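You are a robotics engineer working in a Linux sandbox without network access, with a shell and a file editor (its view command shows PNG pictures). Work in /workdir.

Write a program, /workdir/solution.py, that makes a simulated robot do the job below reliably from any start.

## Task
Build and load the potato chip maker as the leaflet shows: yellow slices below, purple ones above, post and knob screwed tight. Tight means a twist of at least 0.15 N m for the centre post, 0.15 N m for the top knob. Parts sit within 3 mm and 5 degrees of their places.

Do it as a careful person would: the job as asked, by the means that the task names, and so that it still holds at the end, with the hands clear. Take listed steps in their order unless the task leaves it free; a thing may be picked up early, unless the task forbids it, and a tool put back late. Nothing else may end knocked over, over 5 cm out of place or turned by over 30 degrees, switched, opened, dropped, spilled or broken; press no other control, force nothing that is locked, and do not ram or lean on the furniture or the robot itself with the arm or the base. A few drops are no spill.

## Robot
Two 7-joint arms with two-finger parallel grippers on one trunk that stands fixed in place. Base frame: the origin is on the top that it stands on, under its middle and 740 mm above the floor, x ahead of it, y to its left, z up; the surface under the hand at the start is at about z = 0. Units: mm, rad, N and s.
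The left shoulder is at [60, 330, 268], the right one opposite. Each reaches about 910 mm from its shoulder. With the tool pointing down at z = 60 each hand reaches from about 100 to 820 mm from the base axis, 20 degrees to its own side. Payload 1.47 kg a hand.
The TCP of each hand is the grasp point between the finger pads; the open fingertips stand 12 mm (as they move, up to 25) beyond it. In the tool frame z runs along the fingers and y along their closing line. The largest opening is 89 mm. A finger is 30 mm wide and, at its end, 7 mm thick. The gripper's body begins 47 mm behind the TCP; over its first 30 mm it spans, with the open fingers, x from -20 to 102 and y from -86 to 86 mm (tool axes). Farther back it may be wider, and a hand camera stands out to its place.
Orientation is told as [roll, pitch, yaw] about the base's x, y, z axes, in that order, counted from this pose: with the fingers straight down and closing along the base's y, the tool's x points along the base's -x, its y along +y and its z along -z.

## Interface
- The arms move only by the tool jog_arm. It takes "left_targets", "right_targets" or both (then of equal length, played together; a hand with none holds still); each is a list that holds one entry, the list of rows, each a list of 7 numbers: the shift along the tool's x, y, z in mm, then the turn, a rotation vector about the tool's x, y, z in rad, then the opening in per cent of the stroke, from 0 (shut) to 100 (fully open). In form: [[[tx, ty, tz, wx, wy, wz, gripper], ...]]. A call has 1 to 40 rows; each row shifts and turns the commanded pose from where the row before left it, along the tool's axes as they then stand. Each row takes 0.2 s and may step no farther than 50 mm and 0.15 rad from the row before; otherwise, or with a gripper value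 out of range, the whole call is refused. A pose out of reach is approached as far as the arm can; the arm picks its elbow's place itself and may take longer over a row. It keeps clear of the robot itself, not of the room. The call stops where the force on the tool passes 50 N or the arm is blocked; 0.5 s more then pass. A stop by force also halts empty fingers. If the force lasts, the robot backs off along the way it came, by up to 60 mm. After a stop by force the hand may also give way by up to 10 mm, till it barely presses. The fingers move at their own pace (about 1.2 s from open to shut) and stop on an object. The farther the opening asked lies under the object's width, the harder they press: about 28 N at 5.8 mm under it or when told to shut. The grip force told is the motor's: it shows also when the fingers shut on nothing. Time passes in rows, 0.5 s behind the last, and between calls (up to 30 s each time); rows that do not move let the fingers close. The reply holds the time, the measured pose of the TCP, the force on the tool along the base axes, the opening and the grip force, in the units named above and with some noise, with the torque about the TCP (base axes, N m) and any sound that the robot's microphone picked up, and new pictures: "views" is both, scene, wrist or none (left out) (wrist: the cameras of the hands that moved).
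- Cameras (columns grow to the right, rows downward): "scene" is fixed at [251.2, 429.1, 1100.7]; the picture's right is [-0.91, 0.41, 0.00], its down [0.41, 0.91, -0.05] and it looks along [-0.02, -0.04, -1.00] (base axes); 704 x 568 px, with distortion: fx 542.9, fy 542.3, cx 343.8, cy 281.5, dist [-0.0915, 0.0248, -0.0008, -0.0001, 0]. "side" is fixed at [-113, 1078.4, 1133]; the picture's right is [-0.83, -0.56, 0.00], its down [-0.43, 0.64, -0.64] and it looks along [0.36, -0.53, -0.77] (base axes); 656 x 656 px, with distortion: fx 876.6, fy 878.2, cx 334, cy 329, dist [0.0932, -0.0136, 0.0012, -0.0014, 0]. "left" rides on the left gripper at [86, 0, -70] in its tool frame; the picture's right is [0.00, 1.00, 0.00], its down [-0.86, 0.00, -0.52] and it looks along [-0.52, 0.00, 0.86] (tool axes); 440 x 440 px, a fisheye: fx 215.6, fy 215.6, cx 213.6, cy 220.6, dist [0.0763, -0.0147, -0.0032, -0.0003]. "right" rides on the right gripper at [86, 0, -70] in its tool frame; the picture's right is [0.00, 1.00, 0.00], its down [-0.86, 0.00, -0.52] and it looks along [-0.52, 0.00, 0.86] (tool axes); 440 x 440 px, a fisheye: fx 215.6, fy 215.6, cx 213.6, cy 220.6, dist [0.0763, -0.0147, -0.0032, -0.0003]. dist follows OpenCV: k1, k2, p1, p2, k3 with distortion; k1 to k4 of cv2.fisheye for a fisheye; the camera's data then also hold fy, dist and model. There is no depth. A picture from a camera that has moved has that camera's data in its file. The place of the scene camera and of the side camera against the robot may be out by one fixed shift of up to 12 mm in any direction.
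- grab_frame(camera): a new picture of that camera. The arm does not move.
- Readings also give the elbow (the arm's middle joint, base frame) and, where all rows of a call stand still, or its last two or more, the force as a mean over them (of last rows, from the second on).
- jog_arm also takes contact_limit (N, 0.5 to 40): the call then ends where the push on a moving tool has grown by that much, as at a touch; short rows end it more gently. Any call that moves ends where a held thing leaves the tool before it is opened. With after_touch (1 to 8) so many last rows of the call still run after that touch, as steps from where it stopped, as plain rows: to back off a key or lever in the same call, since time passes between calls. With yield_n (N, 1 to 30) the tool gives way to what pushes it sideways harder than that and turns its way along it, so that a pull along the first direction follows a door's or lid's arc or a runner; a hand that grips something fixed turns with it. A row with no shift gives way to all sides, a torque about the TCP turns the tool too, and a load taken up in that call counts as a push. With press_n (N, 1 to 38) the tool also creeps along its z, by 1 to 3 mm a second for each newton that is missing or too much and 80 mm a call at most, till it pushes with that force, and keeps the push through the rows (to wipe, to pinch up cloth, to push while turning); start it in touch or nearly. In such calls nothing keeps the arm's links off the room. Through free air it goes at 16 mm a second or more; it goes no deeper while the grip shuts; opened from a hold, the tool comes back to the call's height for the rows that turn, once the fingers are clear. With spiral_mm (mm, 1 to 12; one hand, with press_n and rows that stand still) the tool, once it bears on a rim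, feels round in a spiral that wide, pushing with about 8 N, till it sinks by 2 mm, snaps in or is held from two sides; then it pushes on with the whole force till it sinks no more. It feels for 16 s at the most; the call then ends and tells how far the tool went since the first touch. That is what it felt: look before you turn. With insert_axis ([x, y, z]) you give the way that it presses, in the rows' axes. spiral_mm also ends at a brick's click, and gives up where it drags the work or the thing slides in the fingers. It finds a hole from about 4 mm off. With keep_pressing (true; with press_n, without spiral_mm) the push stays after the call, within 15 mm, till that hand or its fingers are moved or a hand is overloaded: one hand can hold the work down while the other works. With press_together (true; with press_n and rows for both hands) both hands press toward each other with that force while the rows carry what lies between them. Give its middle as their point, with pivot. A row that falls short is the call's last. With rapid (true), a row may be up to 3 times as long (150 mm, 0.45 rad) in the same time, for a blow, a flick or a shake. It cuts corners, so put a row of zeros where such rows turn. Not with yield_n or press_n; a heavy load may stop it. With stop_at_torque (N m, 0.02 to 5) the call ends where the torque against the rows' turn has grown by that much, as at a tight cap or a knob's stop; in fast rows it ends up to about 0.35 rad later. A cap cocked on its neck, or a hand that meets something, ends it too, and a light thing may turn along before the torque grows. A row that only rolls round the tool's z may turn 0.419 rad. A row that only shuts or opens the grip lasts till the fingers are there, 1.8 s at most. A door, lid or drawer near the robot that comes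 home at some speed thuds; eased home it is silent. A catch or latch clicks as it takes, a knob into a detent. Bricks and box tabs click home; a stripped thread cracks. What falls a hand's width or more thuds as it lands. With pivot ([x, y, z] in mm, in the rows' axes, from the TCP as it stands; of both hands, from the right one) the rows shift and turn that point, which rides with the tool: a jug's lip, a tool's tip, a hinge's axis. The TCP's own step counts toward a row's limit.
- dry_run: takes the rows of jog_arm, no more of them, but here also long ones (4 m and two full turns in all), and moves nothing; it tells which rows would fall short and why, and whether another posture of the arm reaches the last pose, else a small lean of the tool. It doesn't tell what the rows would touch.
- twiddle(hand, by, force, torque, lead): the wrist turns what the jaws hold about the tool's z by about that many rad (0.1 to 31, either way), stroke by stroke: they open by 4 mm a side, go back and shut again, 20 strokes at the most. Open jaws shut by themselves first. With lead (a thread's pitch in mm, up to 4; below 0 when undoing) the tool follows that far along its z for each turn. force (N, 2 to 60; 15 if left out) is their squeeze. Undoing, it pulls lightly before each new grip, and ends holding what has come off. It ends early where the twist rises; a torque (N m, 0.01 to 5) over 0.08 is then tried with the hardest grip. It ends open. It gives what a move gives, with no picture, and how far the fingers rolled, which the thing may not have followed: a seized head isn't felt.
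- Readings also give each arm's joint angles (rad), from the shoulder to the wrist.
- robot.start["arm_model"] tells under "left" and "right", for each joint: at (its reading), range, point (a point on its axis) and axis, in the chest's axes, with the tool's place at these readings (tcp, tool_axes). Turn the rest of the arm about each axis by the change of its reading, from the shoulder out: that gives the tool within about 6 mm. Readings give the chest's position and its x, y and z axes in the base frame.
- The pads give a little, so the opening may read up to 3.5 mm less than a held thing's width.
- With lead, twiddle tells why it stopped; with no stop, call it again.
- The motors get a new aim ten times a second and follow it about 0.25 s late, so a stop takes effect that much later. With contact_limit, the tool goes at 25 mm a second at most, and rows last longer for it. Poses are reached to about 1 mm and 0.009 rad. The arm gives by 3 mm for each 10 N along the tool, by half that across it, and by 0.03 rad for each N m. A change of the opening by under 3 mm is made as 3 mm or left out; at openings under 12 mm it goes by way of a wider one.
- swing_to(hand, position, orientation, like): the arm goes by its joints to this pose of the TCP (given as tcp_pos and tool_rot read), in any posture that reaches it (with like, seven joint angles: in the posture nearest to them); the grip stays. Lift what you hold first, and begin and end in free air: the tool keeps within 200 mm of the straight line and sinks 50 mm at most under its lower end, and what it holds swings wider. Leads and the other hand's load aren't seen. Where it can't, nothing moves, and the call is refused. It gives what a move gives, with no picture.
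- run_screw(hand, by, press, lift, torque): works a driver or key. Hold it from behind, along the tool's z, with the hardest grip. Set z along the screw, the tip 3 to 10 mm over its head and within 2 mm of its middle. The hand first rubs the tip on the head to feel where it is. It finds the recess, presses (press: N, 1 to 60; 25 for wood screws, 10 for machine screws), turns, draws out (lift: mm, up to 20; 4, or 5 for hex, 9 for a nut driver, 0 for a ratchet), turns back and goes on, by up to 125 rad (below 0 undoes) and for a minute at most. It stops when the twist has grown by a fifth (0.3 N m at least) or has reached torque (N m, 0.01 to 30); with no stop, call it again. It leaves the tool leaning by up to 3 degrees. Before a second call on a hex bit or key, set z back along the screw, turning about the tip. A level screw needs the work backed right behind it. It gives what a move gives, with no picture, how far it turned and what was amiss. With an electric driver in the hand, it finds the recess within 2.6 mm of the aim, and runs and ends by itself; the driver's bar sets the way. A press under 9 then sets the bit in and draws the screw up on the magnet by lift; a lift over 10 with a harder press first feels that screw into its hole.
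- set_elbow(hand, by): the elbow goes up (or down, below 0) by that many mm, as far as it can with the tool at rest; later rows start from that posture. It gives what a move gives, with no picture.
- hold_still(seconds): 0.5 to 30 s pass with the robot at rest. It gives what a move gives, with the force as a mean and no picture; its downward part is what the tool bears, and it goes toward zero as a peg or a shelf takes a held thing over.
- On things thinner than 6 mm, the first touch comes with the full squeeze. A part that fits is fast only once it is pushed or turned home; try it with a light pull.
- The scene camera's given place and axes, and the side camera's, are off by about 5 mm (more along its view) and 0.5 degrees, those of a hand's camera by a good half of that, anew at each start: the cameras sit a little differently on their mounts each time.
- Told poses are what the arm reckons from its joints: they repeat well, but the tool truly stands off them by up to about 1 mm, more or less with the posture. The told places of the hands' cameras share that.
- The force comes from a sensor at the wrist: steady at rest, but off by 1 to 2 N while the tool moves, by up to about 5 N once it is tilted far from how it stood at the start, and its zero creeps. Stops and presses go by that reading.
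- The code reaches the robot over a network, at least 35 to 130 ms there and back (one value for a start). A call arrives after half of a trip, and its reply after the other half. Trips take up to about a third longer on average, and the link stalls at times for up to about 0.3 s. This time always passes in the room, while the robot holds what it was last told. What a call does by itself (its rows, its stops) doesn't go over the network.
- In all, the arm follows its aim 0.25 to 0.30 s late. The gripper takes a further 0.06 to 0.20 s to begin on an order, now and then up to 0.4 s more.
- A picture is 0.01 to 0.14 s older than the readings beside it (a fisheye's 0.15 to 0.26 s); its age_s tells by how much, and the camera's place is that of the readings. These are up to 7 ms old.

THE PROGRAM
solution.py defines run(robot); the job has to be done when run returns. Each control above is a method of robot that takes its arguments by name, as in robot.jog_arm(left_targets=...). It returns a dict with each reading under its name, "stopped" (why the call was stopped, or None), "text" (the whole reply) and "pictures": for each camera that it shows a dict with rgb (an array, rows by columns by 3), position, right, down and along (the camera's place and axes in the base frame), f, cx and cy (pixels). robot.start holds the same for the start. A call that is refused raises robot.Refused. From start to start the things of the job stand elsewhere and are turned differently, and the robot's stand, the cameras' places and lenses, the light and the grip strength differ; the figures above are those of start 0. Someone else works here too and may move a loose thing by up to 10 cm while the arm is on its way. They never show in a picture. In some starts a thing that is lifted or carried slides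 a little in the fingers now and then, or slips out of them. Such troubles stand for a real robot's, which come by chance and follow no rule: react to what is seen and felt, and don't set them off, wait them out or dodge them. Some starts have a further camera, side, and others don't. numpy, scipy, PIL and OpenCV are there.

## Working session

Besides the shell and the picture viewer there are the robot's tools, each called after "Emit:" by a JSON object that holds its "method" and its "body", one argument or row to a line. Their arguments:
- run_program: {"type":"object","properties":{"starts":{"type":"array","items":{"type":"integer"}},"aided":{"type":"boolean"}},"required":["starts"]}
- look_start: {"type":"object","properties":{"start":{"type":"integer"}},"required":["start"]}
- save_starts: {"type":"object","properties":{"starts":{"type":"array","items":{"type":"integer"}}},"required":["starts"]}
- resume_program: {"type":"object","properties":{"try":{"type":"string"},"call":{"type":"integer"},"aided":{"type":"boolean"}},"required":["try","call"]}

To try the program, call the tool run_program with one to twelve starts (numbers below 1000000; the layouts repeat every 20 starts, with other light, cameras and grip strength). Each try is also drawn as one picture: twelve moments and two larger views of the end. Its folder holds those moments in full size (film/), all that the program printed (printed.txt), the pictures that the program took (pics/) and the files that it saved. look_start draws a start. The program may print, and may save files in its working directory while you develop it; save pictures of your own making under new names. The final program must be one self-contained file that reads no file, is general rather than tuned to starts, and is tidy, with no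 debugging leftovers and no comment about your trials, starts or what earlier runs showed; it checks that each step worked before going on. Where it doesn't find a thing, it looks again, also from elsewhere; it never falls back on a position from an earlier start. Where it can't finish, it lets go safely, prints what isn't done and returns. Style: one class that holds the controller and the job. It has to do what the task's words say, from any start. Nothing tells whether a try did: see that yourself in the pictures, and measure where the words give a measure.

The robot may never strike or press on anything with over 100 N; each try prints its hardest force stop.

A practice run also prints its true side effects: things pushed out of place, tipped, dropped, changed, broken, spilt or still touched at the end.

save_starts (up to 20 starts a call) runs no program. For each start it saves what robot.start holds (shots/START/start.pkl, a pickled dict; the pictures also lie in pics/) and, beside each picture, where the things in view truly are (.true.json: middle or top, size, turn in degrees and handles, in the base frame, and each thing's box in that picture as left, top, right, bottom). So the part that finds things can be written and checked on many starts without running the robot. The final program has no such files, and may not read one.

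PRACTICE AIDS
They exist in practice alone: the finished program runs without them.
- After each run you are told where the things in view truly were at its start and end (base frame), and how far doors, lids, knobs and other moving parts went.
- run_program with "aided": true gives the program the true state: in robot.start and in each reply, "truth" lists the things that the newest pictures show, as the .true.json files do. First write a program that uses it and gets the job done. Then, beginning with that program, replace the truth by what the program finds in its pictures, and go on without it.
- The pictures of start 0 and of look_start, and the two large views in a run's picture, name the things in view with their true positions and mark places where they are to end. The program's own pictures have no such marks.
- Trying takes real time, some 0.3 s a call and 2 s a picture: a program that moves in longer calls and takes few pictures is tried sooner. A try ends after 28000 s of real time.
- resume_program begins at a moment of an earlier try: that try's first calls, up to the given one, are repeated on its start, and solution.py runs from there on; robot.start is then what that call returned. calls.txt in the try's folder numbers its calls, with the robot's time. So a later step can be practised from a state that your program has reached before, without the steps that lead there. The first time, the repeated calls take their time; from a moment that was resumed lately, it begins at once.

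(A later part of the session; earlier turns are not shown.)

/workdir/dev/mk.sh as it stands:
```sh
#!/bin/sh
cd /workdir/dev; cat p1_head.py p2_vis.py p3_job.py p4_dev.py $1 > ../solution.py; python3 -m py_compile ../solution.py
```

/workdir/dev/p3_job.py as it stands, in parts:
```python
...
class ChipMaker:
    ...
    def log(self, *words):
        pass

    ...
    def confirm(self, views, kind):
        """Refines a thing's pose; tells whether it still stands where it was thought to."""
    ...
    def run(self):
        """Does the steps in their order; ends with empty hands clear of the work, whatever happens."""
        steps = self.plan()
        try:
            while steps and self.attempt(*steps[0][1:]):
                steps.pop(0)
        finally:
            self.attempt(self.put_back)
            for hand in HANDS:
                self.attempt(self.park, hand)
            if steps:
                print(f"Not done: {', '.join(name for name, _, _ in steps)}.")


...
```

Emit:
{"method": "resume_program", "body": {
  "try": "074_start816",
  "call": 574,
  "aided": true
}}

```text
start 816: the program ran to its end; ended at 931 s after 20 calls; force stops 0; side effects: none; picture: runs/084_start816/film.png
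truly, at the start (base frame, mm): drip dish middle [285.0, 307.0, 21.0], turned -11.0 degrees; slotted ring middle [167.0, -130.0, 13.0], turned -88.0 degrees; yellow potato slice middle [179.0, 522.0, 28.0], turned -81.0 degrees; yellow potato slice middle [222.0, 529.0, 28.0], turned -81.0 degrees; yellow potato slice middle [265.0, 536.0, 28.0], turned -81.0 degrees; yellow potato slice middle [309.0, 543.0, 28.0], turned -81.0 degrees; yellow potato slice middle [352.0, 550.0, 28.0], turned -81.0 degrees; yellow potato slice middle [396.0, 557.0, 28.0], turned -81.0 degrees; slotted ring middle [315.0, -36.0, 13.0], turned -88.0 degrees; purple potato slice middle [166.0, 601.0, 28.0], turned -81.0 degrees; purple potato slice middle [209.0, 608.0, 28.0], turned -81.0 degrees; purple potato slice middle [253.0, 615.0, 28.0], turned -81.0 degrees; purple potato slice middle [296.0, 622.0, 28.0], turned -81.0 degrees; purple potato slice middle [340.0, 629.0, 28.0], turned -81.0 degrees; purple potato slice middle [383.0, 636.0, 28.0], turned -81.0 degrees; centre post middle [334.0, -165.0, 49.0], turned 92.0 degrees
truly, at the end (base frame, mm): drip dish middle [285.0, 307.0, 21.0], turned -10.0 degrees; slotted ring middle [285.0, 308.0, 19.0], turned -95.0 degrees; yellow potato slice middle [331.0, 330.0, 35.0], turned -155.0 degrees; yellow potato slice middle [326.0, 280.0, 35.0], turned 145.0 degrees; yellow potato slice middle [289.0, 359.0, 35.0], turned -95.0 degrees; yellow potato slice middle [238.0, 287.0, 35.0], turned -155.0 degrees; yellow potato slice middle [243.0, 338.0, 35.0], turned 144.0 degrees; slotted ring middle [284.0, 307.0, 95.0], turned -41.0 degrees; purple potato slice middle [166.0, 602.0, 28.0], turned -81.0 degrees; purple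 potato slice middle [209.0, 608.0, 28.0], turned -81.0 degrees; purple potato slice middle [253.0, 615.0, 28.0], turned -81.0 degrees; purple potato slice middle [296.0, 622.0, 28.0], turned -81.0 degrees; purple potato slice middle [340.0, 629.0, 28.0], turned -81.0 degrees; purple potato slice middle [383.0, 636.0, 28.0], turned -81.0 degrees; centre post middle [285.0, 307.0, 72.0], turned 145.0 degrees; top knob middle [285.0, 307.0, 118.0], turned 124.0 degrees
start  [-0.8, 0.6, -1.1] -101.4 Mz 0.02 [('dish', -10.0), ('ring', -95.0), ('ring', -46.0), ('post', 143.0), ('knob', 113.0)]
shut  [-0.4, 0.3, -0.9] -101.4 Mz 0.0 [('dish', -10.0), ('ring', -95.0), ('ring', -46.0), ('post', 143.0), ('knob', 113.0)]
press  [-5.9, 1.8, 7.6] -101.4 Mz 0.02 [('dish', -10.0), ('ring', -95.0), ('ring', -46.0), ('post', 143.0), ('knob', 113.0)]
u  [-4.6, 0.9, 6.5] -101.0 Mz -0.1 [('dish', -10.0), ('ring', -95.0), ('ring', -45.0), ('post', 143.0), ('knob', 114.0)]
u  [-2.7, 0.7, 5.0] -100.0 Mz -0.04 [('dish', -10.0), ('ring', -95.0), ('ring', -45.0), ('post', 143.0), ('knob', 114.0)]
u  [-6.1, 1.9, 7.4] -99.5 Mz -0.13 [('dish', -10.0), ('ring', -95.0), ('ring', -45.0), ('post', 143.0), ('knob', 115.0)]
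u  [-3.1, 1.2, 5.2] -98.7 Mz -0.02 [('dish', -10.0), ('ring', -95.0), ('ring', -45.0), ('post', 143.0), ('knob', 116.0)]
u  [-5.3, 2.5, 7.5] -98.2 Mz -0.09 [('dish', -10.0), ('ring', -95.0), ('ring', -44.0), ('post', 143.0), ('knob', 116.0)]
u  [-6.0, 2.5, 7.3] -97.2 Mz -0.1 [('dish', -10.0), ('ring', -95.0), ('ring', -44.0), ('post', 144.0), ('knob', 117.0)]
u  [-4.9, 2.1, 7.1] -96.7 Mz -0.08 [('dish', -10.0), ('ring', -95.0), ('ring', -44.0), ('post', 144.0), ('knob', 118.0)]
u  [-4.6, 1.6, 6.7] -95.9 Mz -0.08 [('dish', -10.0), ('ring', -95.0), ('ring', -43.0), ('post', 144.0), ('knob', 118.0)]
u  [-5.2, 1.9, 7.0] -95.4 Mz -0.08 [('dish', -10.0), ('ring', -95.0), ('ring', -43.0), ('post', 144.0), ('knob', 119.0)]
u  [-5.2, 1.6, 7.3] -94.5 Mz -0.07 [('dish', -10.0), ('ring', -95.0), ('ring', -43.0), ('post', 144.0), ('knob', 120.0)]
u  [-5.4, 1.5, 7.3] -93.9 Mz -0.09 [('dish', -10.0), ('ring', -95.0), ('ring', -42.0), ('post', 144.0), ('knob', 120.0)]
u  [-5.6, 1.2, 7.5] -93.0 Mz -0.07 [('dish', -10.0), ('ring', -95.0), ('ring', -42.0), ('post', 145.0), ('knob', 121.0)]
u  [-5.9, 1.1, 7.7] -92.6 Mz -0.06 [('dish', -10.0), ('ring', -95.0), ('ring', -42.0), ('post', 145.0), ('knob', 122.0)]
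u  [-6.0, 1.3, 7.7] -91.7 Mz -0.04 [('dish', -10.0), ('ring', -95.0), ('ring', -42.0), ('post', 145.0), ('knob', 123.0)]
u  [-5.8, 1.4, 7.4] -91.3 Mz -0.05 [('dish', -10.0), ('ring', -95.0), ('ring', -41.0), ('post', 145.0), ('knob', 123.0)]
u  [-5.9, 1.3, 7.5] -90.4 Mz -0.04 [('dish', -10.0), ('ring', -95.0), ('ring', -41.0), ('post', 145.0), ('knob', 124.0)]
open  [-1.2, 0.4, -0.8] -90.3 Mz 0.02 [('dish', -10.0), ('ring', -95.0), ('ring', -41.0), ('post', 145.0), ('knob', 124.0)]
```

Emit:
{"method": "resume_program", "body": {
  "try": "082_start825",
  "call": 301,
  "aided": true
}}

```text
start 825: the program ran to its end; ended at 540 s after 20 calls; force stops 0; side effects: none; picture: runs/085_start825/film.png
truly, at the start (base frame, mm): drip dish middle [281.0, 147.0, 21.0], turned 54.0 degrees; slotted ring middle [234.0, -209.0, 13.0], turned -93.0 degrees; yellow potato slice middle [173.0, 512.0, 28.0], turned -98.0 degrees; yellow potato slice middle [217.0, 506.0, 28.0], turned -98.0 degrees; yellow potato slice middle [260.0, 500.0, 28.0], turned -98.0 degrees; yellow potato slice middle [304.0, 494.0, 28.0], turned -98.0 degrees; yellow potato slice middle [348.0, 488.0, 28.0], turned -98.0 degrees; yellow potato slice middle [391.0, 482.0, 28.0], turned -98.0 degrees; slotted ring middle [390.0, -128.0, 13.0], turned -93.0 degrees; purple potato slice middle [184.0, 591.0, 28.0], turned -98.0 degrees; purple potato slice middle [228.0, 585.0, 28.0], turned -98.0 degrees; purple potato slice middle [271.0, 579.0, 28.0], turned -98.0 degrees; purple potato slice middle [315.0, 573.0, 28.0], turned -98.0 degrees; purple potato slice middle [358.0, 567.0, 28.0], turned -98.0 degrees; purple potato slice middle [402.0, 561.0, 28.0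], turned -98.0 degrees; centre post middle [397.0, -259.0, 49.0], turned 87.0 degrees
truly, at the end (base frame, mm): drip dish middle [280.0, 147.0, 21.0], turned 54.0 degrees; slotted ring middle [281.0, 146.0, 95.0], turned -67.0 degrees; yellow potato slice middle [173.0, 512.0, 28.0], turned -98.0 degrees; yellow potato slice middle [217.0, 506.0, 28.0], turned -98.0 degrees; yellow potato slice middle [260.0, 500.0, 28.0], turned -98.0 degrees; yellow potato slice middle [304.0, 494.0, 28.0], turned -98.0 degrees; yellow potato slice middle [348.0, 488.0, 28.0], turned -98.0 degrees; yellow potato slice middle [391.0, 482.0, 28.0], turned -98.0 degrees; slotted ring middle [281.0, 147.0, 19.0], turned -67.0 degrees; purple potato slice middle [184.0, 591.0, 28.0], turned -98.0 degrees; purple potato slice middle [228.0, 585.0, 28.0], turned -98.0 degrees; purple potato slice middle [271.0, 579.0, 28.0], turned -98.0 degrees; purple potato slice middle [315.0, 573.0, 28.0], turned -98.0 degrees; purple potato slice middle [358.0, 567.0, 28.0], turned -98.0 degrees; purple potato slice middle [402.0, 561.0, 28.0], turned -98.0 degrees; centre post middle [280.0, 147.0, 73.0], turned 149.0 degrees
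start  [0.6, -0.3, -0.2] -25.8 Mz 0.0 [('dish', 54.0), ('ring', -77.0), ('ring', -67.0), ('post', 139.0)]
shut  [0.6, -0.6, 0.0] -25.8 Mz -0.01 [('dish', 54.0), ('ring', -77.0), ('ring', -67.0), ('post', 139.0)]
press  [-0.8, -3.6, 5.9] -25.8 Mz 0.01 [('dish', 54.0), ('ring', -77.0), ('ring', -67.0), ('post', 139.0)]
u  [-1.0, -3.9, 5.9] -25.4 Mz -0.09 [('dish', 54.0), ('ring', -77.0), ('ring', -67.0), ('post', 139.0)]
u  [-0.7, -3.6, 5.9] -24.9 Mz -0.08 [('dish', 54.0), ('ring', -76.0), ('ring', -67.0), ('post', 140.0)]
u  [-0.7, -3.9, 5.9] -24.0 Mz -0.07 [('dish', 54.0), ('ring', -75.0), ('ring', -67.0), ('post', 141.0)]
u  [-0.7, -3.9, 6.1] -23.5 Mz -0.06 [('dish', 54.0), ('ring', -75.0), ('ring', -67.0), ('post', 141.0)]
u  [-0.6, -3.9, 6.1] -22.5 Mz -0.06 [('dish', 54.0), ('ring', -74.0), ('ring', -67.0), ('post', 142.0)]
u  [-0.6, -3.5, 5.9] -22.0 Mz -0.04 [('dish', 54.0), ('ring', -73.0), ('ring', -67.0), ('post', 142.0)]
u  [-0.6, -3.8, 5.9] -21.3 Mz -0.05 [('dish', 54.0), ('ring', -73.0), ('ring', -67.0), ('post', 143.0)]
u  [-0.5, -3.8, 5.9] -20.7 Mz -0.04 [('dish', 54.0), ('ring', -72.0), ('ring', -67.0), ('post', 144.0)]
u  [-0.6, -3.7, 5.5] -19.9 Mz -0.05 [('dish', 54.0), ('ring', -71.0), ('ring', -67.0), ('post', 144.0)]
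u  [-0.4, -3.7, 5.9] -19.2 Mz -0.03 [('dish', 54.0), ('ring', -71.0), ('ring', -67.0), ('post', 145.0)]
u  [-0.8, -3.7, 5.7] -18.7 Mz -0.02 [('dish', 54.0), ('ring', -70.0), ('ring', -67.0), ('post', 146.0)]
u  [-0.8, -3.4, 5.9] -17.7 Mz -0.02 [('dish', 54.0), ('ring', -69.0), ('ring', -67.0), ('post', 147.0)]
u  [-0.9, -3.2, 5.7] -17.2 Mz -0.03 [('dish', 54.0), ('ring', -69.0), ('ring', -67.0), ('post', 147.0)]
u  [-1.0, -3.5, 6.0] -16.5 Mz -0.03 [('dish', 54.0), ('ring', -68.0), ('ring', -67.0), ('post', 148.0)]
u  [-1.1, -3.3, 5.6] -15.7 Mz -0.03 [('dish', 54.0), ('ring', -67.0), ('ring', -67.0), ('post', 149.0)]
u  [-1.0, -3.5, 5.5] -15.2 Mz -0.01 [('dish', 54.0), ('ring', -67.0), ('ring', -67.0), ('post', 149.0)]
open  [0.4, -0.2, -0.7] -15.2 Mz -0.01 [('dish', 54.0), ('ring', -67.0), ('ring', -67.0), ('post', 149.0)]
```

```bash
cd /workdir && cp dev/final_v5.py solution.py
```

```text
(no output)
```

```bash
cd /workdir && grep -B6 "STEP line_up" runs/082_start829/log.txt | head -7 | cut -c1-160; grep -l -i "strip\|crack" runs/*/printed.txt runs/*/log.txt 2>/dev/null | head; grep -h "^TIGHT" dev/*.bak dev/final_v*.py | uniq -c; cat > dev/probe4.py <<'EOF'
import numpy as np
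def run(robot):
    s = robot.start
    h = min(('left', 'right'), key=lambda a: s[a + '_tcp_pos'][2])
    def jog(tag, rows, **k):
        d = robot.jog_arm(**{h + '_targets': [rows]}, views='both', **k)
        snd = [l for l in d['text'].splitlines() if 'sound' in l or 'heard' in l]
        print(tag, (d['stopped'] or '')[:60], d[h+'_gripper_force'], d[h+'_contact_force'], round(np.degrees(d[h+'_tool_rot'][2]), 1), 'Mz', d[h+'_moment'][2], [(t['name'][-4:], t.get('yaw')) for t in d.get('truth') or [] if 'slice' not in t['name']], snd)
        return d
    jog('start', [[0,0,s[h+'_tcp_pos'][2]-132,0,0,0,42]])
    for T in (0.15, 0.2, 0.25, 0.3, 0.35, 0.4, 0.5):
        robot.jog_arm(**{h + '_targets': [[[0]*7]]})
        d = jog(T, [[0]*7]*8+[[0,0,0,0,0,0.008,0]]*32, press_n=22, stop_at_torque=T)
        d = robot.jog_arm(**{h + '_targets': [[[0]*6+[42]]]})
        robot.jog_arm(**{h + '_targets': [[[0,0,d[h+'_tcp_pos'][2]-132,0,0,0,42]]]})
EOF
cp dev/probe4.py solution.py
```

```text
[297 514.1]   jog_arm {'stopped': 'stopped in row 31 (right hand): the torque grew by the amount asked; the commanded pose is now the measured one'}
[297 514.1] stroke 1.41 [356.47 195.49 118.6 ] [0.1, -0.7, 0.1] [-0.02, 0.04, -0.07]
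[302 523.5]   jog_arm {'stopped': 'stopped in row 12 (right hand): the torque grew by the amount asked; the commanded pose is now the measured one'}
[302 523.5] stroke 0.17 [356.44 194.98 117.5 ] [0.4, -1.0, -0.2] [0.07, 0.08, -0.05]
[305 527.3] confirm dish [355.8 195.4   0. ] 0.0 1.0 1.0
[305 527.3] stands [355.73 195.6  104.22] 1.0 0.88
[305 527.3] STEP line_up
      1 TIGHT = 0.3
     13 TIGHT = 0.22
```

Emit:
{"method": "resume_program", "body": {
  "try": "074_start816",
  "call": 574,
  "aided": true
}}

```text
start 816: the program ran to its end; ended at 978 s after 29 calls; force stops 0; side effects: ch ring1 is still touched; picture: runs/086_start816/film.png
truly, at the start (base frame, mm): drip dish middle [285.0, 307.0, 21.0], turned -11.0 degrees; slotted ring middle [167.0, -130.0, 13.0], turned -88.0 degrees; yellow potato slice middle [179.0, 522.0, 28.0], turned -81.0 degrees; yellow potato slice middle [222.0, 529.0, 28.0], turned -81.0 degrees; yellow potato slice middle [265.0, 536.0, 28.0], turned -81.0 degrees; yellow potato slice middle [309.0, 543.0, 28.0], turned -81.0 degrees; yellow potato slice middle [352.0, 550.0, 28.0], turned -81.0 degrees; yellow potato slice middle [396.0, 557.0, 28.0], turned -81.0 degrees; slotted ring middle [315.0, -36.0, 13.0], turned -88.0 degrees; purple potato slice middle [166.0, 601.0, 28.0], turned -81.0 degrees; purple potato slice middle [209.0, 608.0, 28.0], turned -81.0 degrees; purple potato slice middle [253.0, 615.0, 28.0], turned -81.0 degrees; purple potato slice middle [296.0, 622.0, 28.0], turned -81.0 degrees; purple potato slice middle [340.0, 629.0, 28.0], turned -81.0 degrees; purple potato slice middle [383.0, 636.0, 28.0], turned -81.0 degrees; centre post middle [334.0, -165.0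, 49.0], turned 92.0 degrees
truly, at the end (base frame, mm): drip dish middle [284.0, 307.0, 21.0], turned -10.0 degrees; slotted ring middle [284.0, 308.0, 19.0], turned -95.0 degrees; yellow potato slice middle [330.0, 330.0, 35.0], turned -155.0 degrees; yellow potato slice middle [325.0, 280.0, 35.0], turned 145.0 degrees; yellow potato slice middle [288.0, 359.0, 35.0], turned -95.0 degrees; yellow potato slice middle [237.0, 287.0, 35.0], turned -155.0 degrees; yellow potato slice middle [242.0, 338.0, 35.0], turned 144.0 degrees; slotted ring middle [283.0, 307.0, 95.0], turned -59.0 degrees; purple potato slice middle [166.0, 602.0, 28.0], turned -81.0 degrees; purple potato slice middle [209.0, 608.0, 28.0], turned -81.0 degrees; purple potato slice middle [253.0, 615.0, 28.0], turned -81.0 degrees; purple potato slice middle [296.0, 622.0, 28.0], turned -81.0 degrees; purple potato slice middle [340.0, 629.0, 28.0], turned -81.0 degrees; purple potato slice middle [383.0, 636.0, 28.0], turned -81.0 degrees; centre post middle [284.0, 307.0, 72.0], turned 139.0 degrees; top knob middle [284.0, 307.0, 118.0], turned 87.0 degrees
start  0.0 [-0.8, 0.6, -1.1] -101.4 Mz 0.02 [('dish', -10.0), ('ring', -95.0), ('ring', -46.0), ('post', 143.0), ('knob', 113.0)] []
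0.15 stopped in row 12 (left hand): the torque grew by the amount 24.9 [-2.9, 0.9, 0.2] -102.1 Mz -0.05 [('dish', -10.0), ('ring', -95.0), ('ring', -46.0), ('post', 143.0), ('knob', 113.0)] []
0.2 stopped in row 11 (left hand): the torque grew by the amount 24.4 [-4.3, 1.5, 1.4] -102.3 Mz 0.0 [('dish', -10.0), ('ring', -95.0), ('ring', -46.0), ('post', 143.0), ('knob', 114.0)] []
0.25 stopped in row 13 (left hand): the torque grew by the amount 24.7 [-4.1, 1.5, 0.8] -103.5 Mz 0.03 [('dish', -10.0), ('ring', -95.0), ('ring', -46.0), ('post', 143.0), ('knob', 113.0)] []
0.3 stopped in row 16 (left hand): the torque grew by the amount 24.8 [-2.1, 0.4, 0.0] -105.5 Mz -0.03 [('dish', -10.0), ('ring', -95.0), ('ring', -46.0), ('post', 142.0), ('knob', 112.0)] []
0.35  24.9 [-13.8, 2.5, 22.6] -119.8 Mz 0.18 [('dish', -10.0), ('ring', -95.0), ('ring', -50.0), ('post', 141.0), ('knob', 101.0)] []
0.4 stopped in row 15 (left hand): the torque grew by the amount 25.0 [-3.6, 1.6, 1.7] -122.1 Mz 0.06 [('dish', -10.0), ('ring', -95.0), ('ring', -52.0), ('post', 141.0), ('knob', 99.0)] []
0.5  25.9 [-14.1, 1.1, 24.4] -136.1 Mz 0.34 [('dish', -10.0), ('ring', -95.0), ('ring', -59.0), ('post', 139.0), ('knob', 87.0)] []
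```

Emit:
{"method": "resume_program", "body": {
  "try": "082_start825",
  "call": 301,
  "aided": true
}}

```text
start 825: the program ran to its end; ended at 595 s after 29 calls; force stops 0; side effects: ch ring0 is still touched; picture: runs/087_start825/film.png
truly, at the start (base frame, mm): drip dish middle [281.0, 147.0, 21.0], turned 54.0 degrees; slotted ring middle [234.0, -209.0, 13.0], turned -93.0 degrees; yellow potato slice middle [173.0, 512.0, 28.0], turned -98.0 degrees; yellow potato slice middle [217.0, 506.0, 28.0], turned -98.0 degrees; yellow potato slice middle [260.0, 500.0, 28.0], turned -98.0 degrees; yellow potato slice middle [304.0, 494.0, 28.0], turned -98.0 degrees; yellow potato slice middle [348.0, 488.0, 28.0], turned -98.0 degrees; yellow potato slice middle [391.0, 482.0, 28.0], turned -98.0 degrees; slotted ring middle [390.0, -128.0, 13.0], turned -93.0 degrees; purple potato slice middle [184.0, 591.0, 28.0], turned -98.0 degrees; purple potato slice middle [228.0, 585.0, 28.0], turned -98.0 degrees; purple potato slice middle [271.0, 579.0, 28.0], turned -98.0 degrees; purple potato slice middle [315.0, 573.0, 28.0], turned -98.0 degrees; purple potato slice middle [358.0, 567.0, 28.0], turned -98.0 degrees; purple potato slice middle [402.0, 561.0, 28.0], turned -98.0 degrees; centre post middle [397.0, -259.0, 49.0], turned 87.0 degrees
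truly, at the end (base frame, mm): drip dish middle [280.0, 146.0, 21.0], turned 54.0 degrees; slotted ring middle [280.0, 146.0, 95.0], turned -91.0 degrees; yellow potato slice middle [173.0, 512.0, 28.0], turned -98.0 degrees; yellow potato slice middle [217.0, 506.0, 28.0], turned -98.0 degrees; yellow potato slice middle [260.0, 500.0, 28.0], turned -98.0 degrees; yellow potato slice middle [304.0, 494.0, 28.0], turned -98.0 degrees; yellow potato slice middle [348.0, 488.0, 28.0], turned -98.0 degrees; yellow potato slice middle [391.0, 482.0, 28.0], turned -98.0 degrees; slotted ring middle [280.0, 146.0, 19.0], turned -67.0 degrees; purple potato slice middle [184.0, 591.0, 28.0], turned -98.0 degrees; purple potato slice middle [228.0, 585.0, 28.0], turned -98.0 degrees; purple potato slice middle [271.0, 579.0, 28.0], turned -98.0 degrees; purple potato slice middle [315.0, 573.0, 28.0], turned -98.0 degrees; purple potato slice middle [358.0, 567.0, 28.0], turned -98.0 degrees; purple potato slice middle [402.0, 561.0, 28.0], turned -98.0 degrees; centre post middle [280.0, 146.0, 72.0], turned 135.0 degrees
start  0.0 [0.6, -0.3, -0.2] -25.8 Mz 0.0 [('dish', 54.0), ('ring', -77.0), ('ring', -67.0), ('post', 139.0)] []
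0.15 stopped in row 11 (right hand): the torque grew by the amoun 24.7 [-0.7, -2.6, 1.0] -26.5 Mz -0.05 [('dish', 54.0), ('ring', -77.0), ('ring', -67.0), ('post', 139.0)] []
0.2 stopped in row 12 (right hand): the torque grew by the amoun 25.2 [-0.4, -2.1, 1.3] -27.1 Mz 0.01 [('dish', 54.0), ('ring', -77.0), ('ring', -67.0), ('post', 139.0)] []
0.25  25.1 [-3.7, -12.7, 21.1] -41.3 Mz 0.16 [('dish', 54.0), ('ring', -81.0), ('ring', -67.0), ('post', 137.0)] []
0.3 stopped in row 12 (right hand): the torque grew by the amoun 25.1 [-0.3, -1.7, 0.5] -42.4 Mz 0.02 [('dish', 54.0), ('ring', -81.0), ('ring', -67.0), ('post', 137.0)] []
0.35  24.6 [-5.9, -10.9, 22.1] -56.6 Mz 0.16 [('dish', 54.0), ('ring', -85.0), ('ring', -67.0), ('post', 136.0)] []
0.4 stopped in row 19 (right hand): the torque grew by the amoun 24.6 [0.0, -1.8, 1.2] -60.8 Mz 0.0 [('dish', 54.0), ('ring', -86.0), ('ring', -67.0), ('post', 136.0)] []
0.5  24.9 [-6.7, -9.7, 22.9] -74.6 Mz 0.24 [('dish', 54.0), ('ring', -91.0), ('ring', -67.0), ('post', 135.0)] []
```

```bash
cd /workdir && cp dev/final_v5.py solution.py
```

```text
(no output)
```

```bash
cd /workdir && grep -E "stroke|STEP" runs/082_start825/log.txt | head -34 | cut -c1-140; cat > dev/probe5.py <<'EOF'
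import numpy as np
def run(robot):
    s = robot.start
    h = min(('left', 'right'), key=lambda a: s[a + '_tcp_pos'][2])
    def jog(rows, **k):
        return robot.jog_arm(**{h + '_targets': [rows]}, **k)
    def show(tag, d):
        print(tag, (d['stopped'] or '')[:60], d[h+'_contact_force'], d[h+'_tcp_pos'][2], round(np.degrees(d[h+'_tool_rot'][2]), 1), 'Mz', d[h+'_moment'][2], [(t['name'][-4:], t.get('yaw')) for t in d.get('truth') or [] if 'slice' not in t['name']])
    show('start', s); print(s[h+'_width'])
    show('a', jog([[0]*7]*4+[[0,0,0,0,0,0.05,0]]*17, press_n=12, views='wrist'))
    for sign, n in ((1, 22), (-1, 10)):
        for i in range(n):
            d = jog([[0,0,0,0,0,sign*0.02,0]]*2, press_n=12, keep_pressing=True)
            m = [d[h+'_moment'][2]]
            for _ in range(2):
                m.append(robot.hold_still(seconds=0.5)[h+'_moment'][2])
            show(m, jog([[0]*7], views='wrist', press_n=12, keep_pressing=True))
EOF
cp dev/probe5.py solution.py
```

```text
[0 0] STEP calibrate left
[1 0.8] STEP calibrate right
[2 1.7] STEP put_ring 0
[35 55.0] STEP screw_on post
[82 132.0] stroke 3.15 [280.18 147.7   79.45] [-0.5, -0.4, 2.7] [0.04, 0.07, 0.03]
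[87 143.0] stroke 3.15 [280.23 147.58  77.35] [-2.4, -0.4, 2.7] [0.07, 0.07, 0.01]
[93 155.1] stroke 3.15 [280.1  147.56  76.15] [-0.7, -1.0, 2.4] [0.02, 0.09, 0.02]
[99 166.9] stroke 3.15 [280.1  147.7   74.35] [-0.6, -2.2, 5.0] [0.0, 0.06, 0.03]
[104 177.8] stroke 3.14 [280.14 147.66  72.7 ] [-0.4, -2.5, 4.5] [0.01, 0.09, 0.03]
[111 194.6] stroke 1.98 [280.11 147.58  71.7 ] [-1.8, -5.4, 7.9] [-0.07, 0.11, 0.03]
[119 210.1] stroke 1.24 [280.16 147.45  71.85] [1.3, 0.4, 0.5] [0.15, 0.22, 0.01]
[126 220.0] stroke 0.02 [280.24 147.26  71.15] [0.3, -1.1, 0.9] [-0.29, 0.18, -0.18]
[129 224.5] STEP survey_ring 0
[133 230.4] STEP put_ring 1
[166 281.0] STEP screw_on knob
[208 346.4] stroke 3.15 [279.68 146.93 125.45] [2.2, -1.0, 2.8] [0.03, 0.09, 0.02]
[213 357.4] stroke 3.15 [279.78 147.04 124.3 ] [-0.3, -1.1, 2.7] [0.01, 0.03, 0.03]
[221 370.6] stroke 3.14 [279.77 146.9  124.4 ] [-1.6, -1.3, 2.6] [0.01, 0.1, 0.01]
[229 384.1] stroke 3.14 [279.86 147.08 123.55] [-1.9, -1.5, 3.0] [0.2, 0.05, 0.02]
[237 398.0] stroke 3.14 [279.92 146.99 121.95] [1.5, 2.3, 0.1] [0.09, 0.05, 0.03]
[245 411.2] stroke 3.15 [279.74 147.04 122.2 ] [1.4, -0.9, 2.6] [-0.01, 0.04, 0.03]
[252 423.3] stroke 3.14 [279.6  147.06 122.3 ] [-0.2, -1.8, 3.0] [0.05, 0.07, 0.03]
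[257 434.1] stroke 3.15 [279.81 147.07 120.45] [1.2, -1.4, 4.1] [0.01, 0.07, 0.02]
[265 447.7] stroke 3.15 [279.86 147.01 119.75] [-0.6, -1.8, 2.3] [0.05, 0.08, -0.02]
[271 459.2] stroke 3.15 [279.81 147.19 119.65] [-0.4, -2.1, 4.4] [0.03, 0.05, 0.03]
[279 472.9] stroke 3.15 [279.87 147.16 119.95] [2.3, -2.2, 2.6] [0.03, 0.06, 0.02]
[284 487.6] stroke 1.97 [279.78 147.58 118.45] [0.0, -4.0, 8.0] [0.1, 0.07, 0.03]
[292 503.2] stroke 1.19 [279.62 147.43 117.6 ] [0.0, -0.7, 0.1] [0.12, 0.06, -0.08]
[300 513.9] stroke 0.02 [278.75 147.47 118.5 ] [-0.4, -0.7, 0.6] [0.09, 0.04, -0.1]
[303 517.5] STEP line_up
[320 552.7] STEP line_up
[332 576.8] stroke 1.59 [279.68 147.22 118.05] [0.3, 0.1, 0.1] [0.06, 0.08, -0.06]
[337 584.8] stroke 0.02 [279.53 147.12 118.2 ] [-0.5, -1.2, -0.1] [0.06, 0.02, -0.12]
[362 628.3] STEP line_up
```

Emit:
{"method": "resume_program", "body": {
  "try": "082_start825",
  "call": 118,
  "aided": true
}}

```text
start 825: the program ran to its end; ended at 339 s after 129 calls; force stops 0; side effects: ch post is still touched; picture: runs/088_start825/film.png
truly, at the start (base frame, mm): drip dish middle [281.0, 147.0, 21.0], turned 54.0 degrees; slotted ring middle [234.0, -209.0, 13.0], turned -93.0 degrees; yellow potato slice middle [173.0, 512.0, 28.0], turned -98.0 degrees; yellow potato slice middle [217.0, 506.0, 28.0], turned -98.0 degrees; yellow potato slice middle [260.0, 500.0, 28.0], turned -98.0 degrees; yellow potato slice middle [304.0, 494.0, 28.0], turned -98.0 degrees; yellow potato slice middle [348.0, 488.0, 28.0], turned -98.0 degrees; yellow potato slice middle [391.0, 482.0, 28.0], turned -98.0 degrees; slotted ring middle [390.0, -128.0, 13.0], turned -93.0 degrees; purple potato slice middle [184.0, 591.0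, 28.0], turned -98.0 degrees; purple potato slice middle [228.0, 585.0, 28.0], turned -98.0 degrees; purple potato slice middle [271.0, 579.0, 28.0], turned -98.0 degrees; purple potato slice middle [315.0, 573.0, 28.0], turned -98.0 degrees; purple potato slice middle [358.0, 567.0, 28.0], turned -98.0 degrees; purple potato slice middle [402.0, 561.0, 28.0], turned -98.0 degrees; centre post middle [397.0, -259.0, 49.0], turned 87.0 degrees
truly, at the end (base frame, mm): drip dish middle [281.0, 148.0, 21.0], turned 53.0 degrees; slotted ring middle [234.0, -209.0, 13.0], turned -93.0 degrees; yellow potato slice middle [173.0, 512.0, 28.0], turned -98.0 degrees; yellow potato slice middle [217.0, 506.0, 28.0], turned -98.0 degrees; yellow potato slice middle [260.0, 500.0, 28.0], turned -98.0 degrees; yellow potato slice middle [304.0, 494.0, 28.0], turned -98.0 degrees; yellow potato slice middle [348.0, 488.0, 28.0], turned -98.0 degrees; yellow potato slice middle [391.0, 482.0, 28.0], turned -98.0 degrees; slotted ring middle [281.0, 148.0, 19.0], turned -68.0 degrees; purple potato slice middle [184.0, 591.0, 28.0], turned -98.0 degrees; purple potato slice middle [228.0, 585.0, 28.0], turned -98.0 degrees; purple potato slice middle [271.0, 579.0, 28.0], turned -98.0 degrees; purple potato slice middle [315.0, 573.0, 28.0], turned -98.0 degrees; purple potato slice middle [358.0, 567.0, 28.0], turned -98.0 degrees; purple potato slice middle [402.0, 561.0, 28.0], turned -98.0 degrees; centre post middle [281.0, 148.0, 73.0], turned 156.0 degrees
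[('dish', 53.0), ('ring', -93.0), ('ring', -68.0), ('post', 139.0)]
[0.35, 0.12, 0.21]  [0.3, -2.4, 12.1] 85.6 -105.5 Mz 0.22 [('dish', 53.0), ('ring', -93.0), ('ring', -68.0), ('post', 139.0)]
[0.26, 0.22, 0.1]  [0.7, -2.2, 11.7] 85.3 -107.6 Mz 0.17 [('dish', 53.0), ('ring', -93.0), ('ring', -68.0), ('post', 139.0)]
[0.24, 0.27, 0.12]  [0.6, -1.9, 11.3] 85.1 -109.7 Mz 0.16 [('dish', 53.0), ('ring', -93.0), ('ring', -68.0), ('post', 139.0)]
[0.18, 0.02, -0.02]  [0.1, -2.0, 11.0] 84.8 -112.4 Mz -0.04 [('dish', 53.0), ('ring', -93.0), ('ring', -68.0), ('post', 139.0)]
[0.23, 0.19, 0.14]  [0.7, -0.2, 10.7] 84.6 -114.6 Mz 0.13 [('dish', 53.0), ('ring', -93.0), ('ring', -68.0), ('post', 139.0)]
[0.24, 0.19, 0.21]  [0.9, -0.8, 12.1] 84.3 -116.8 Mz 0.04 [('dish', 53.0), ('ring', -93.0), ('ring', -68.0), ('post', 139.0)]
[0.27, 0.21, 0.04]  [1.2, -1.2, 12.6] 84.0 -119.3 Mz 0.06 [('dish', 53.0), ('ring', -93.0), ('ring', -68.0), ('post', 139.0)]
[0.33, 0.33, 0.11]  [2.0, -0.3, 10.6] 83.8 -121.6 Mz 0.08 [('dish', 53.0), ('ring', -93.0), ('ring', -68.0), ('post', 139.0)]
[0.35, 0.34, 0.33]  [1.6, -1.0, 11.7] 83.6 -123.4 Mz 0.09 [('dish', 53.0), ('ring', -93.0), ('ring', -68.0), ('post', 139.0)]
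[-0.25, -0.19, -0.02]  [1.0, -1.6, 12.5] 83.5 -122.0 Mz 0.04 [('dish', 53.0), ('ring', -93.0), ('ring', -68.0), ('post', 139.0)]
[-0.32, -0.14, -0.23]  [1.0, -1.0, 12.3] 83.3 -119.8 Mz -0.16 [('dish', 53.0), ('ring', -93.0), ('ring', -68.0), ('post', 139.0)]
[-0.22, -0.25, 0.04]  [0.5, -0.6, 12.4] 83.1 -117.5 Mz -0.03 [('dish', 53.0), ('ring', -93.0), ('ring', -68.0), ('post', 140.0)]
[-0.12, -0.12, 0.09]  [0.7, -0.8, 12.4] 83.1 -115.1 Mz -0.02 [('dish', 53.0), ('ring', -93.0), ('ring', -68.0), ('post', 142.0)]
[-0.05, -0.03, -0.02]  [1.8, -0.3, 10.5] 83.1 -112.4 Mz -0.02 [('dish', 53.0), ('ring', -93.0), ('ring', -68.0), ('post', 145.0)]
[-0.04, -0.03, -0.04]  [1.1, -1.1, 12.2] 83.1 -110.6 Mz -0.03 [('dish', 53.0), ('ring', -93.0), ('ring', -68.0), ('post', 147.0)]
[-0.04, -0.04, -0.04]  [0.8, -1.0, 12.0] 83.1 -108.1 Mz -0.04 [('dish', 53.0), ('ring', -93.0), ('ring', -68.0), ('post', 149.0)]
[-0.04, -0.04, -0.04]  [0.7, -1.2, 12.3] 83.1 -106.0 Mz -0.03 [('dish', 53.0), ('ring', -93.0), ('ring', -68.0), ('post', 152.0)]
[-0.03, -0.04, -0.03]  [1.1, -1.3, 12.2] 83.2 -103.6 Mz -0.02 [('dish', 53.0), ('ring', -93.0), ('ring', -68.0), ('post', 154.0)]
[-0.04, -0.03, -0.03]  [0.1, -0.9, 12.3] 83.2 -101.2 Mz -0.03 [('dish', 53.0), ('ring', -93.0), ('ring', -68.0), ('post', 156.0)]
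```

Emit:
{"method": "resume_program", "body": {
  "try": "082_start825",
  "call": 291,
  "aided": true
}}

```text
start 825: the program ran to its end; ended at 632 s after 129 calls; force stops 0; side effects: ch knob is still touched; picture: runs/089_start825/film.png
truly, at the start (base frame, mm): drip dish middle [281.0, 147.0, 21.0], turned 54.0 degrees; slotted ring middle [234.0, -209.0, 13.0], turned -93.0 degrees; yellow potato slice middle [173.0, 512.0, 28.0], turned -98.0 degrees; yellow potato slice middle [217.0, 506.0, 28.0], turned -98.0 degrees; yellow potato slice middle [260.0, 500.0, 28.0], turned -98.0 degrees; yellow potato slice middle [304.0, 494.0, 28.0], turned -98.0 degrees; yellow potato slice middle [348.0, 488.0, 28.0], turned -98.0 degrees; yellow potato slice middle [391.0, 482.0, 28.0], turned -98.0 degrees; slotted ring middle [390.0, -128.0, 13.0], turned -93.0 degrees; purple potato slice middle [184.0, 591.0, 28.0], turned -98.0 degrees; purple potato slice middle [228.0, 585.0, 28.0], turned -98.0 degrees; purple potato slice middle [271.0, 579.0, 28.0], turned -98.0 degrees; purple potato slice middle [315.0, 573.0, 28.0], turned -98.0 degrees; purple potato slice middle [358.0, 567.0, 28.0], turned -98.0 degrees; purple potato slice middle [402.0, 561.0, 28.0], turned -98.0 degrees; centre post middle [397.0, -259.0, 49.0], turned 87.0 degrees
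truly, at the end (base frame, mm): drip dish middle [281.0, 147.0, 21.0], turned 54.0 degrees; slotted ring middle [281.0, 147.0, 95.0], turned -74.0 degrees; yellow potato slice middle [173.0, 512.0, 28.0], turned -98.0 degrees; yellow potato slice middle [217.0, 506.0, 28.0], turned -98.0 degrees; yellow potato slice middle [260.0, 500.0, 28.0], turned -98.0 degrees; yellow potato slice middle [304.0, 494.0, 28.0], turned -98.0 degrees; yellow potato slice middle [348.0, 488.0, 28.0], turned -98.0 degrees; yellow potato slice middle [391.0, 482.0, 28.0], turned -98.0 degrees; slotted ring middle [281.0, 147.0, 19.0], turned -67.0 degrees; purple potato slice middle [184.0, 591.0, 28.0], turned -98.0 degrees; purple potato slice middle [228.0, 585.0, 28.0], turned -98.0 degrees; purple potato slice middle [271.0, 579.0, 28.0], turned -98.0 degrees; purple potato slice middle [315.0, 573.0, 28.0], turned -98.0 degrees; purple potato slice middle [358.0, 567.0, 28.0], turned -98.0 degrees; purple potato slice middle [402.0, 561.0, 28.0], turned -98.0 degrees; centre post middle [281.0, 147.0, 73.0], turned 147.0 degrees
.0), ('ring', -67.0), ('post', 137.0)]
[0.23, 0.13, 0.15]  [-0.8, -3.3, 11.4] 131.9 -105.2 Mz 0.11 [('dish', 54.0), ('ring', -82.0), ('ring', -67.0), ('post', 137.0)]
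[0.28, 0.15, 0.1]  [-0.9, -3.1, 11.5] 131.8 -107.6 Mz 0.1 [('dish', 54.0), ('ring', -83.0), ('ring', -67.0), ('post', 137.0)]
[0.3, 0.11, 0.09]  [-0.9, -3.2, 11.8] 131.8 -109.8 Mz 0.15 [('dish', 54.0), ('ring', -84.0), ('ring', -67.0), ('post', 136.0)]
[0.3, 0.18, 0.12]  [-0.4, -2.3, 11.3] 131.5 -112.1 Mz 0.12 [('dish', 54.0), ('ring', -84.0), ('ring', -67.0), ('post', 136.0)]
[0.32, 0.15, 0.14]  [-0.5, -3.3, 12.9] 131.4 -114.4 Mz 0.07 [('dish', 54.0), ('ring', -85.0), ('ring', -67.0), ('post', 136.0)]
[0.35, 0.18, 0.15]  [-0.2, -2.6, 11.2] 131.3 -116.6 Mz 0.12 [('dish', 54.0), ('ring', -85.0), ('ring', -67.0), ('post', 135.0)]
[0.35, 0.21, 0.12]  [-1.1, -3.6, 13.2] 131.2 -118.8 Mz 0.11 [('dish', 54.0), ('ring', -86.0), ('ring', -67.0), ('post', 135.0)]
[0.32, 0.2, 0.12]  [-1.2, -3.6, 13.0] 131.1 -121.2 Mz 0.12 [('dish', 54.0), ('ring', -87.0), ('ring', -67.0), ('post', 135.0)]
[0.29, 0.17, 0.12]  [0.8, -1.0, 11.5] 131.4 -123.6 Mz 0.1 [('dish', 54.0), ('ring', -87.0), ('ring', -67.0), ('post', 135.0)]
[-0.2, -0.08, -0.05]  [-0.6, -1.0, 11.9] 131.3 -121.8 Mz -0.03 [('dish', 54.0), ('ring', -87.0), ('ring', -67.0), ('post', 135.0)]
[-0.23, -0.14, -0.06]  [0.8, -1.3, 12.1] 131.1 -119.5 Mz -0.05 [('dish', 54.0), ('ring', -86.0), ('ring', -67.0), ('post', 135.0)]
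[-0.15, -0.07, -0.03]  [-0.4, -1.3, 11.7] 130.9 -117.1 Mz -0.02 [('dish', 54.0), ('ring', -86.0), ('ring', -67.0), ('post', 135.0)]
[-0.22, -0.08, -0.01]  [-0.3, -0.7, 11.8] 130.4 -114.6 Mz 0.0 [('dish', 54.0), ('ring', -85.0), ('ring', -67.0), ('post', 136.0)]
[-0.24, -0.07, -0.04]  [-0.1, -1.0, 12.2] 130.3 -112.5 Mz -0.01 [('dish', 54.0), ('ring', -85.0), ('ring', -67.0), ('post', 136.0)]
[-0.18, -0.05, -0.03]  [-0.3, -0.9, 12.0] 130.2 -110.3 Mz -0.02 [('dish', 54.0), ('ring', -83.0), ('ring', -67.0), ('post', 138.0)]
[-0.12, -0.06, -0.03]  [-0.2, -1.1, 12.2] 130.2 -107.9 Mz -0.03 [('dish', 54.0), ('ring', -80.0), ('ring', -67.0), ('post', 140.0)]
[-0.08, -0.04, -0.01]  [-0.3, -1.5, 12.1] 130.2 -105.4 Mz -0.01 [('dish', 54.0), ('ring', -78.0), ('ring', -67.0), ('post', 142.0)]
[-0.03, -0.02, -0.02]  [-0.3, -1.5, 12.0] 130.1 -103.2 Mz -0.02 [('dish', 54.0), ('ring', -76.0), ('ring', -67.0), ('post', 145.0)]
[-0.03, -0.01, -0.01]  [-0.6, -1.5, 12.2] 130.1 -101.0 Mz -0.02 [('dish', 54.0), ('ring', -74.0), ('ring', -67.0), ('post', 147.0)]
```

```bash
cd /workdir && cp dev/final_v5.py solution.py
```

```text
(no output)
```

```bash
cd /workdir && for r in 088 089; do head -27 runs/${r}_start825/printed.txt | sed "s/('dish', 5[34].0), //; s/('ring', -93.0), //" | cut -c1-170; echo; done
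```

```text
start  [2.2, 0.4, 0.1] 87.1 -24.8 Mz 0.01 [('ring', -67.0), ('post', -149.0)]
26.2
a  [-0.6, -5.9, 11.6] 86.7 -73.3 Mz 0.01 [('ring', -67.0), ('post', 162.0)]
[0.02, 0.0, -0.03]  [-0.2, -6.0, 11.8] 86.7 -75.7 Mz -0.03 [('ring', -67.0), ('post', 160.0)]
[0.01, -0.01, -0.03]  [-0.8, -5.8, 11.6] 86.7 -78.0 Mz -0.03 [('ring', -67.0), ('post', 158.0)]
[0.02, 0.0, -0.01]  [-1.1, -5.7, 11.8] 86.6 -80.3 Mz -0.01 [('ring', -67.0), ('post', 156.0)]
[0.02, 0.01, 0.0]  [-0.8, -5.5, 11.8] 86.6 -82.7 Mz 0.0 [('ring', -67.0), ('post', 153.0)]
[0.03, -0.01, -0.02]  [-1.0, -5.8, 11.6] 86.6 -84.9 Mz -0.02 [('ring', -67.0), ('post', 151.0)]
[0.01, 0.01, 0.01]  [-0.5, -5.5, 11.6] 86.6 -87.4 Mz 0.02 [('ring', -67.0), ('post', 149.0)]
[0.02, -0.01, -0.01]  [-1.0, -5.4, 11.7] 86.6 -89.6 Mz -0.02 [('ring', -67.0), ('post', 147.0)]
[0.04, -0.06, -0.06]  [-1.0, -4.5, 13.4] 86.6 -91.8 Mz 0.07 [('ring', -67.0), ('post', 145.0)]
[0.17, 0.09, 0.14]  [-0.4, -3.5, 10.9] 86.5 -94.0 Mz -0.03 [('ring', -68.0), ('post', 142.0)]
[0.27, 0.23, 0.21]  [0.0, -3.8, 11.2] 86.5 -96.1 Mz 0.15 [('ring', -68.0), ('post', 141.0)]
[0.32, 0.16, 0.23]  [0.6, -4.1, 11.2] 86.2 -98.5 Mz 0.15 [('ring', -68.0), ('post', 140.0)]
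[0.36, 0.28, 0.15]  [0.5, -3.7, 11.0] 86.0 -100.8 Mz 0.18 [('ring', -68.0), ('post', 140.0)]
[0.3, 0.3, 0.04]  [-0.2, -4.0, 12.6] 85.8 -103.1 Mz 0.25 [('ring', -68.0), ('post', 139.0)]
[0.35, 0.12, 0.21]  [0.3, -2.4, 12.1] 85.6 -105.5 Mz 0.22 [('ring', -68.0), ('post', 139.0)]
[0.26, 0.22, 0.1]  [0.7, -2.2, 11.7] 85.3 -107.6 Mz 0.17 [('ring', -68.0), ('post', 139.0)]
[0.24, 0.27, 0.12]  [0.6, -1.9, 11.3] 85.1 -109.7 Mz 0.16 [('ring', -68.0), ('post', 139.0)]
[0.18, 0.02, -0.02]  [0.1, -2.0, 11.0] 84.8 -112.4 Mz -0.04 [('ring', -68.0), ('post', 139.0)]
[0.23, 0.19, 0.14]  [0.7, -0.2, 10.7] 84.6 -114.6 Mz 0.13 [('ring', -68.0), ('post', 139.0)]
[0.24, 0.19, 0.21]  [0.9, -0.8, 12.1] 84.3 -116.8 Mz 0.04 [('ring', -68.0), ('post', 139.0)]
[0.27, 0.21, 0.04]  [1.2, -1.2, 12.6] 84.0 -119.3 Mz 0.06 [('ring', -68.0), ('post', 139.0)]
[0.33, 0.33, 0.11]  [2.0, -0.3, 10.6] 83.8 -121.6 Mz 0.08 [('ring', -68.0), ('post', 139.0)]
[0.35, 0.34, 0.33]  [1.6, -1.0, 11.7] 83.6 -123.4 Mz 0.09 [('ring', -68.0), ('post', 139.0)]
[-0.25, -0.19, -0.02]  [1.0, -1.6, 12.5] 83.5 -122.0 Mz 0.04 [('ring', -68.0), ('post', 139.0)]
[-0.32, -0.14, -0.23]  [1.0, -1.0, 12.3] 83.3 -119.8 Mz -0.16 [('ring', -68.0), ('post', 139.0)]

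start  [0.8, 0.7, -0.4] 132.8 -24.6 Mz 0.0 [('ring', -74.0), ('ring', -67.0), ('post', 142.0)]
27.6
a  [-2.0, -6.4, 11.5] 132.6 -73.4 Mz 0.04 [('ring', -74.0), ('ring', -67.0), ('post', 142.0)]
[0.04, 0.02, 0.01]  [-1.9, -5.9, 11.9] 132.6 -75.4 Mz -0.01 [('ring', -75.0), ('ring', -67.0), ('post', 142.0)]
[0.07, 0.03, 0.0]  [-1.2, -3.8, 10.4] 132.6 -77.9 Mz -0.01 [('ring', -75.0), ('ring', -67.0), ('post', 142.0)]
[0.07, 0.02, -0.01]  [-1.5, -4.2, 10.6] 132.5 -80.4 Mz -0.02 [('ring', -75.0), ('ring', -67.0), ('post', 142.0)]
[0.09, 0.01, -0.01]  [-1.3, -4.0, 11.0] 132.4 -82.6 Mz -0.02 [('ring', -75.0), ('ring', -67.0), ('post', 141.0)]
[0.09, 0.03, 0.0]  [-2.1, -5.6, 12.4] 132.4 -84.8 Mz -0.02 [('ring', -76.0), ('ring', -67.0), ('post', 141.0)]
[0.11, 0.05, 0.02]  [-2.0, -5.2, 12.4] 132.3 -87.0 Mz -0.01 [('ring', -77.0), ('ring', -67.0), ('post', 141.0)]
[0.14, 0.04, 0.01]  [-1.6, -5.4, 12.9] 132.3 -89.5 Mz 0.0 [('ring', -77.0), ('ring', -67.0), ('post', 140.0)]
[0.12, 0.03, 0.02]  [-1.6, -4.9, 12.2] 132.3 -91.5 Mz 0.01 [('ring', -78.0), ('ring', -67.0), ('post', 140.0)]
[0.13, 0.07, 0.03]  [-1.9, -5.2, 12.1] 132.3 -93.7 Mz 0.02 [('ring', -79.0), ('ring', -67.0), ('post', 139.0)]
[0.19, 0.08, 0.04]  [-0.6, -2.7, 11.1] 132.2 -96.2 Mz 0.03 [('ring', -79.0), ('ring', -67.0), ('post', 139.0)]
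[0.18, 0.1, 0.06]  [-0.9, -2.8, 11.1] 132.2 -98.6 Mz 0.03 [('ring', -80.0), ('ring', -67.0), ('post', 138.0)]
[0.24, 0.1, 0.05]  [-1.2, -3.9, 13.1] 132.1 -100.8 Mz 0.05 [('ring', -81.0), ('ring', -67.0), ('post', 138.0)]
[0.22, 0.1, 0.08]  [-0.8, -3.1, 11.2] 132.0 -103.0 Mz 0.04 [('ring', -82.0), ('ring', -67.0), ('post', 137.0)]
[0.23, 0.13, 0.15]  [-0.8, -3.3, 11.4] 131.9 -105.2 Mz 0.11 [('ring', -82.0), ('ring', -67.0), ('post', 137.0)]
[0.28, 0.15, 0.1]  [-0.9, -3.1, 11.5] 131.8 -107.6 Mz 0.1 [('ring', -83.0), ('ring', -67.0), ('post', 137.0)]
[0.3, 0.11, 0.09]  [-0.9, -3.2, 11.8] 131.8 -109.8 Mz 0.15 [('ring', -84.0), ('ring', -67.0), ('post', 136.0)]
[0.3, 0.18, 0.12]  [-0.4, -2.3, 11.3] 131.5 -112.1 Mz 0.12 [('ring', -84.0), ('ring', -67.0), ('post', 136.0)]
[0.32, 0.15, 0.14]  [-0.5, -3.3, 12.9] 131.4 -114.4 Mz 0.07 [('ring', -85.0), ('ring', -67.0), ('post', 136.0)]
[0.35, 0.18, 0.15]  [-0.2, -2.6, 11.2] 131.3 -116.6 Mz 0.12 [('ring', -85.0), ('ring', -67.0), ('post', 135.0)]
[0.35, 0.21, 0.12]  [-1.1, -3.6, 13.2] 131.2 -118.8 Mz 0.11 [('ring', -86.0), ('ring', -67.0), ('post', 135.0)]
[0.32, 0.2, 0.12]  [-1.2, -3.6, 13.0] 131.1 -121.2 Mz 0.12 [('ring', -87.0), ('ring', -67.0), ('post', 135.0)]
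[0.29, 0.17, 0.12]  [0.8, -1.0, 11.5] 131.4 -123.6 Mz 0.1 [('ring', -87.0), ('ring', -67.0), ('post', 135.0)]
[-0.2, -0.08, -0.05]  [-0.6, -1.0, 11.9] 131.3 -121.8 Mz -0.03 [('ring', -87.0), ('ring', -67.0), ('post', 135.0)]
[-0.23, -0.14, -0.06]  [0.8, -1.3, 12.1] 131.1 -119.5 Mz -0.05 [('ring', -86.0), ('ring', -67.0), ('post', 135.0)]
```

```bash
cd /workdir && sed -i 's/for name, _, _ in steps/for name, *_ in steps/' dev/p3_job.py && cat > dev/_bare.py <<'EOF'

def dev_hook(job):
    global KNOB_AIM
    KNOB_AIM=0.0
    job.see_ring=lambda view: job.confirm([view],'dish')
    old=job.roll; tot={'post':0,'knob':0}; done={}
    def roll(hand,rolls,**o):
        kind='knob' if 'knob' in job.gaps else 'post'; seat={'post':6*np.pi,'knob':12*np.pi}[kind]
        if kind in done: return 0.0,True
        if tot[kind]+sum(rolls)<seat-0.4:
            r,t=old(hand,rolls,**o); tot[kind]+=r; return r,t
        t0=tot[kind]
        tot[kind]+=old(hand,[0]*4+[(seat-0.4-t0)/20]*20,press_n=12)[0]
        for i in range(30):
            tot[kind]+=old(hand,[0.02]*2,press_n=12,keep_pressing=True)[0]
            m=[job.state[hand+'_moment'][2]]+[job.robot.hold_still(seconds=0.5)[hand+'_moment'][2] for _ in range(2)]
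            job.jog(hand,np.zeros((1,6)),views='both',press_n=12,keep_pressing=True)
            job.log('CURVE',kind,float(np.degrees(tot[kind]-seat)),m,[(t['name'][-4:],t.get('yaw')) for t in job.state.get('truth') or [] if t['name'][-4:] in ('dish','post','knob')])
            if m[0]>(0.27 if kind=='post' else 0.4): break
        done[kind]=1
        return tot[kind]-t0,True
    job.roll=roll
    plan=job.plan(); job.plan=lambda:[p for p in plan if p[1].__name__ in('calibrate','screw_on')]
EOF
dev/mk.sh _bare.py
```

```text
(no output)
```

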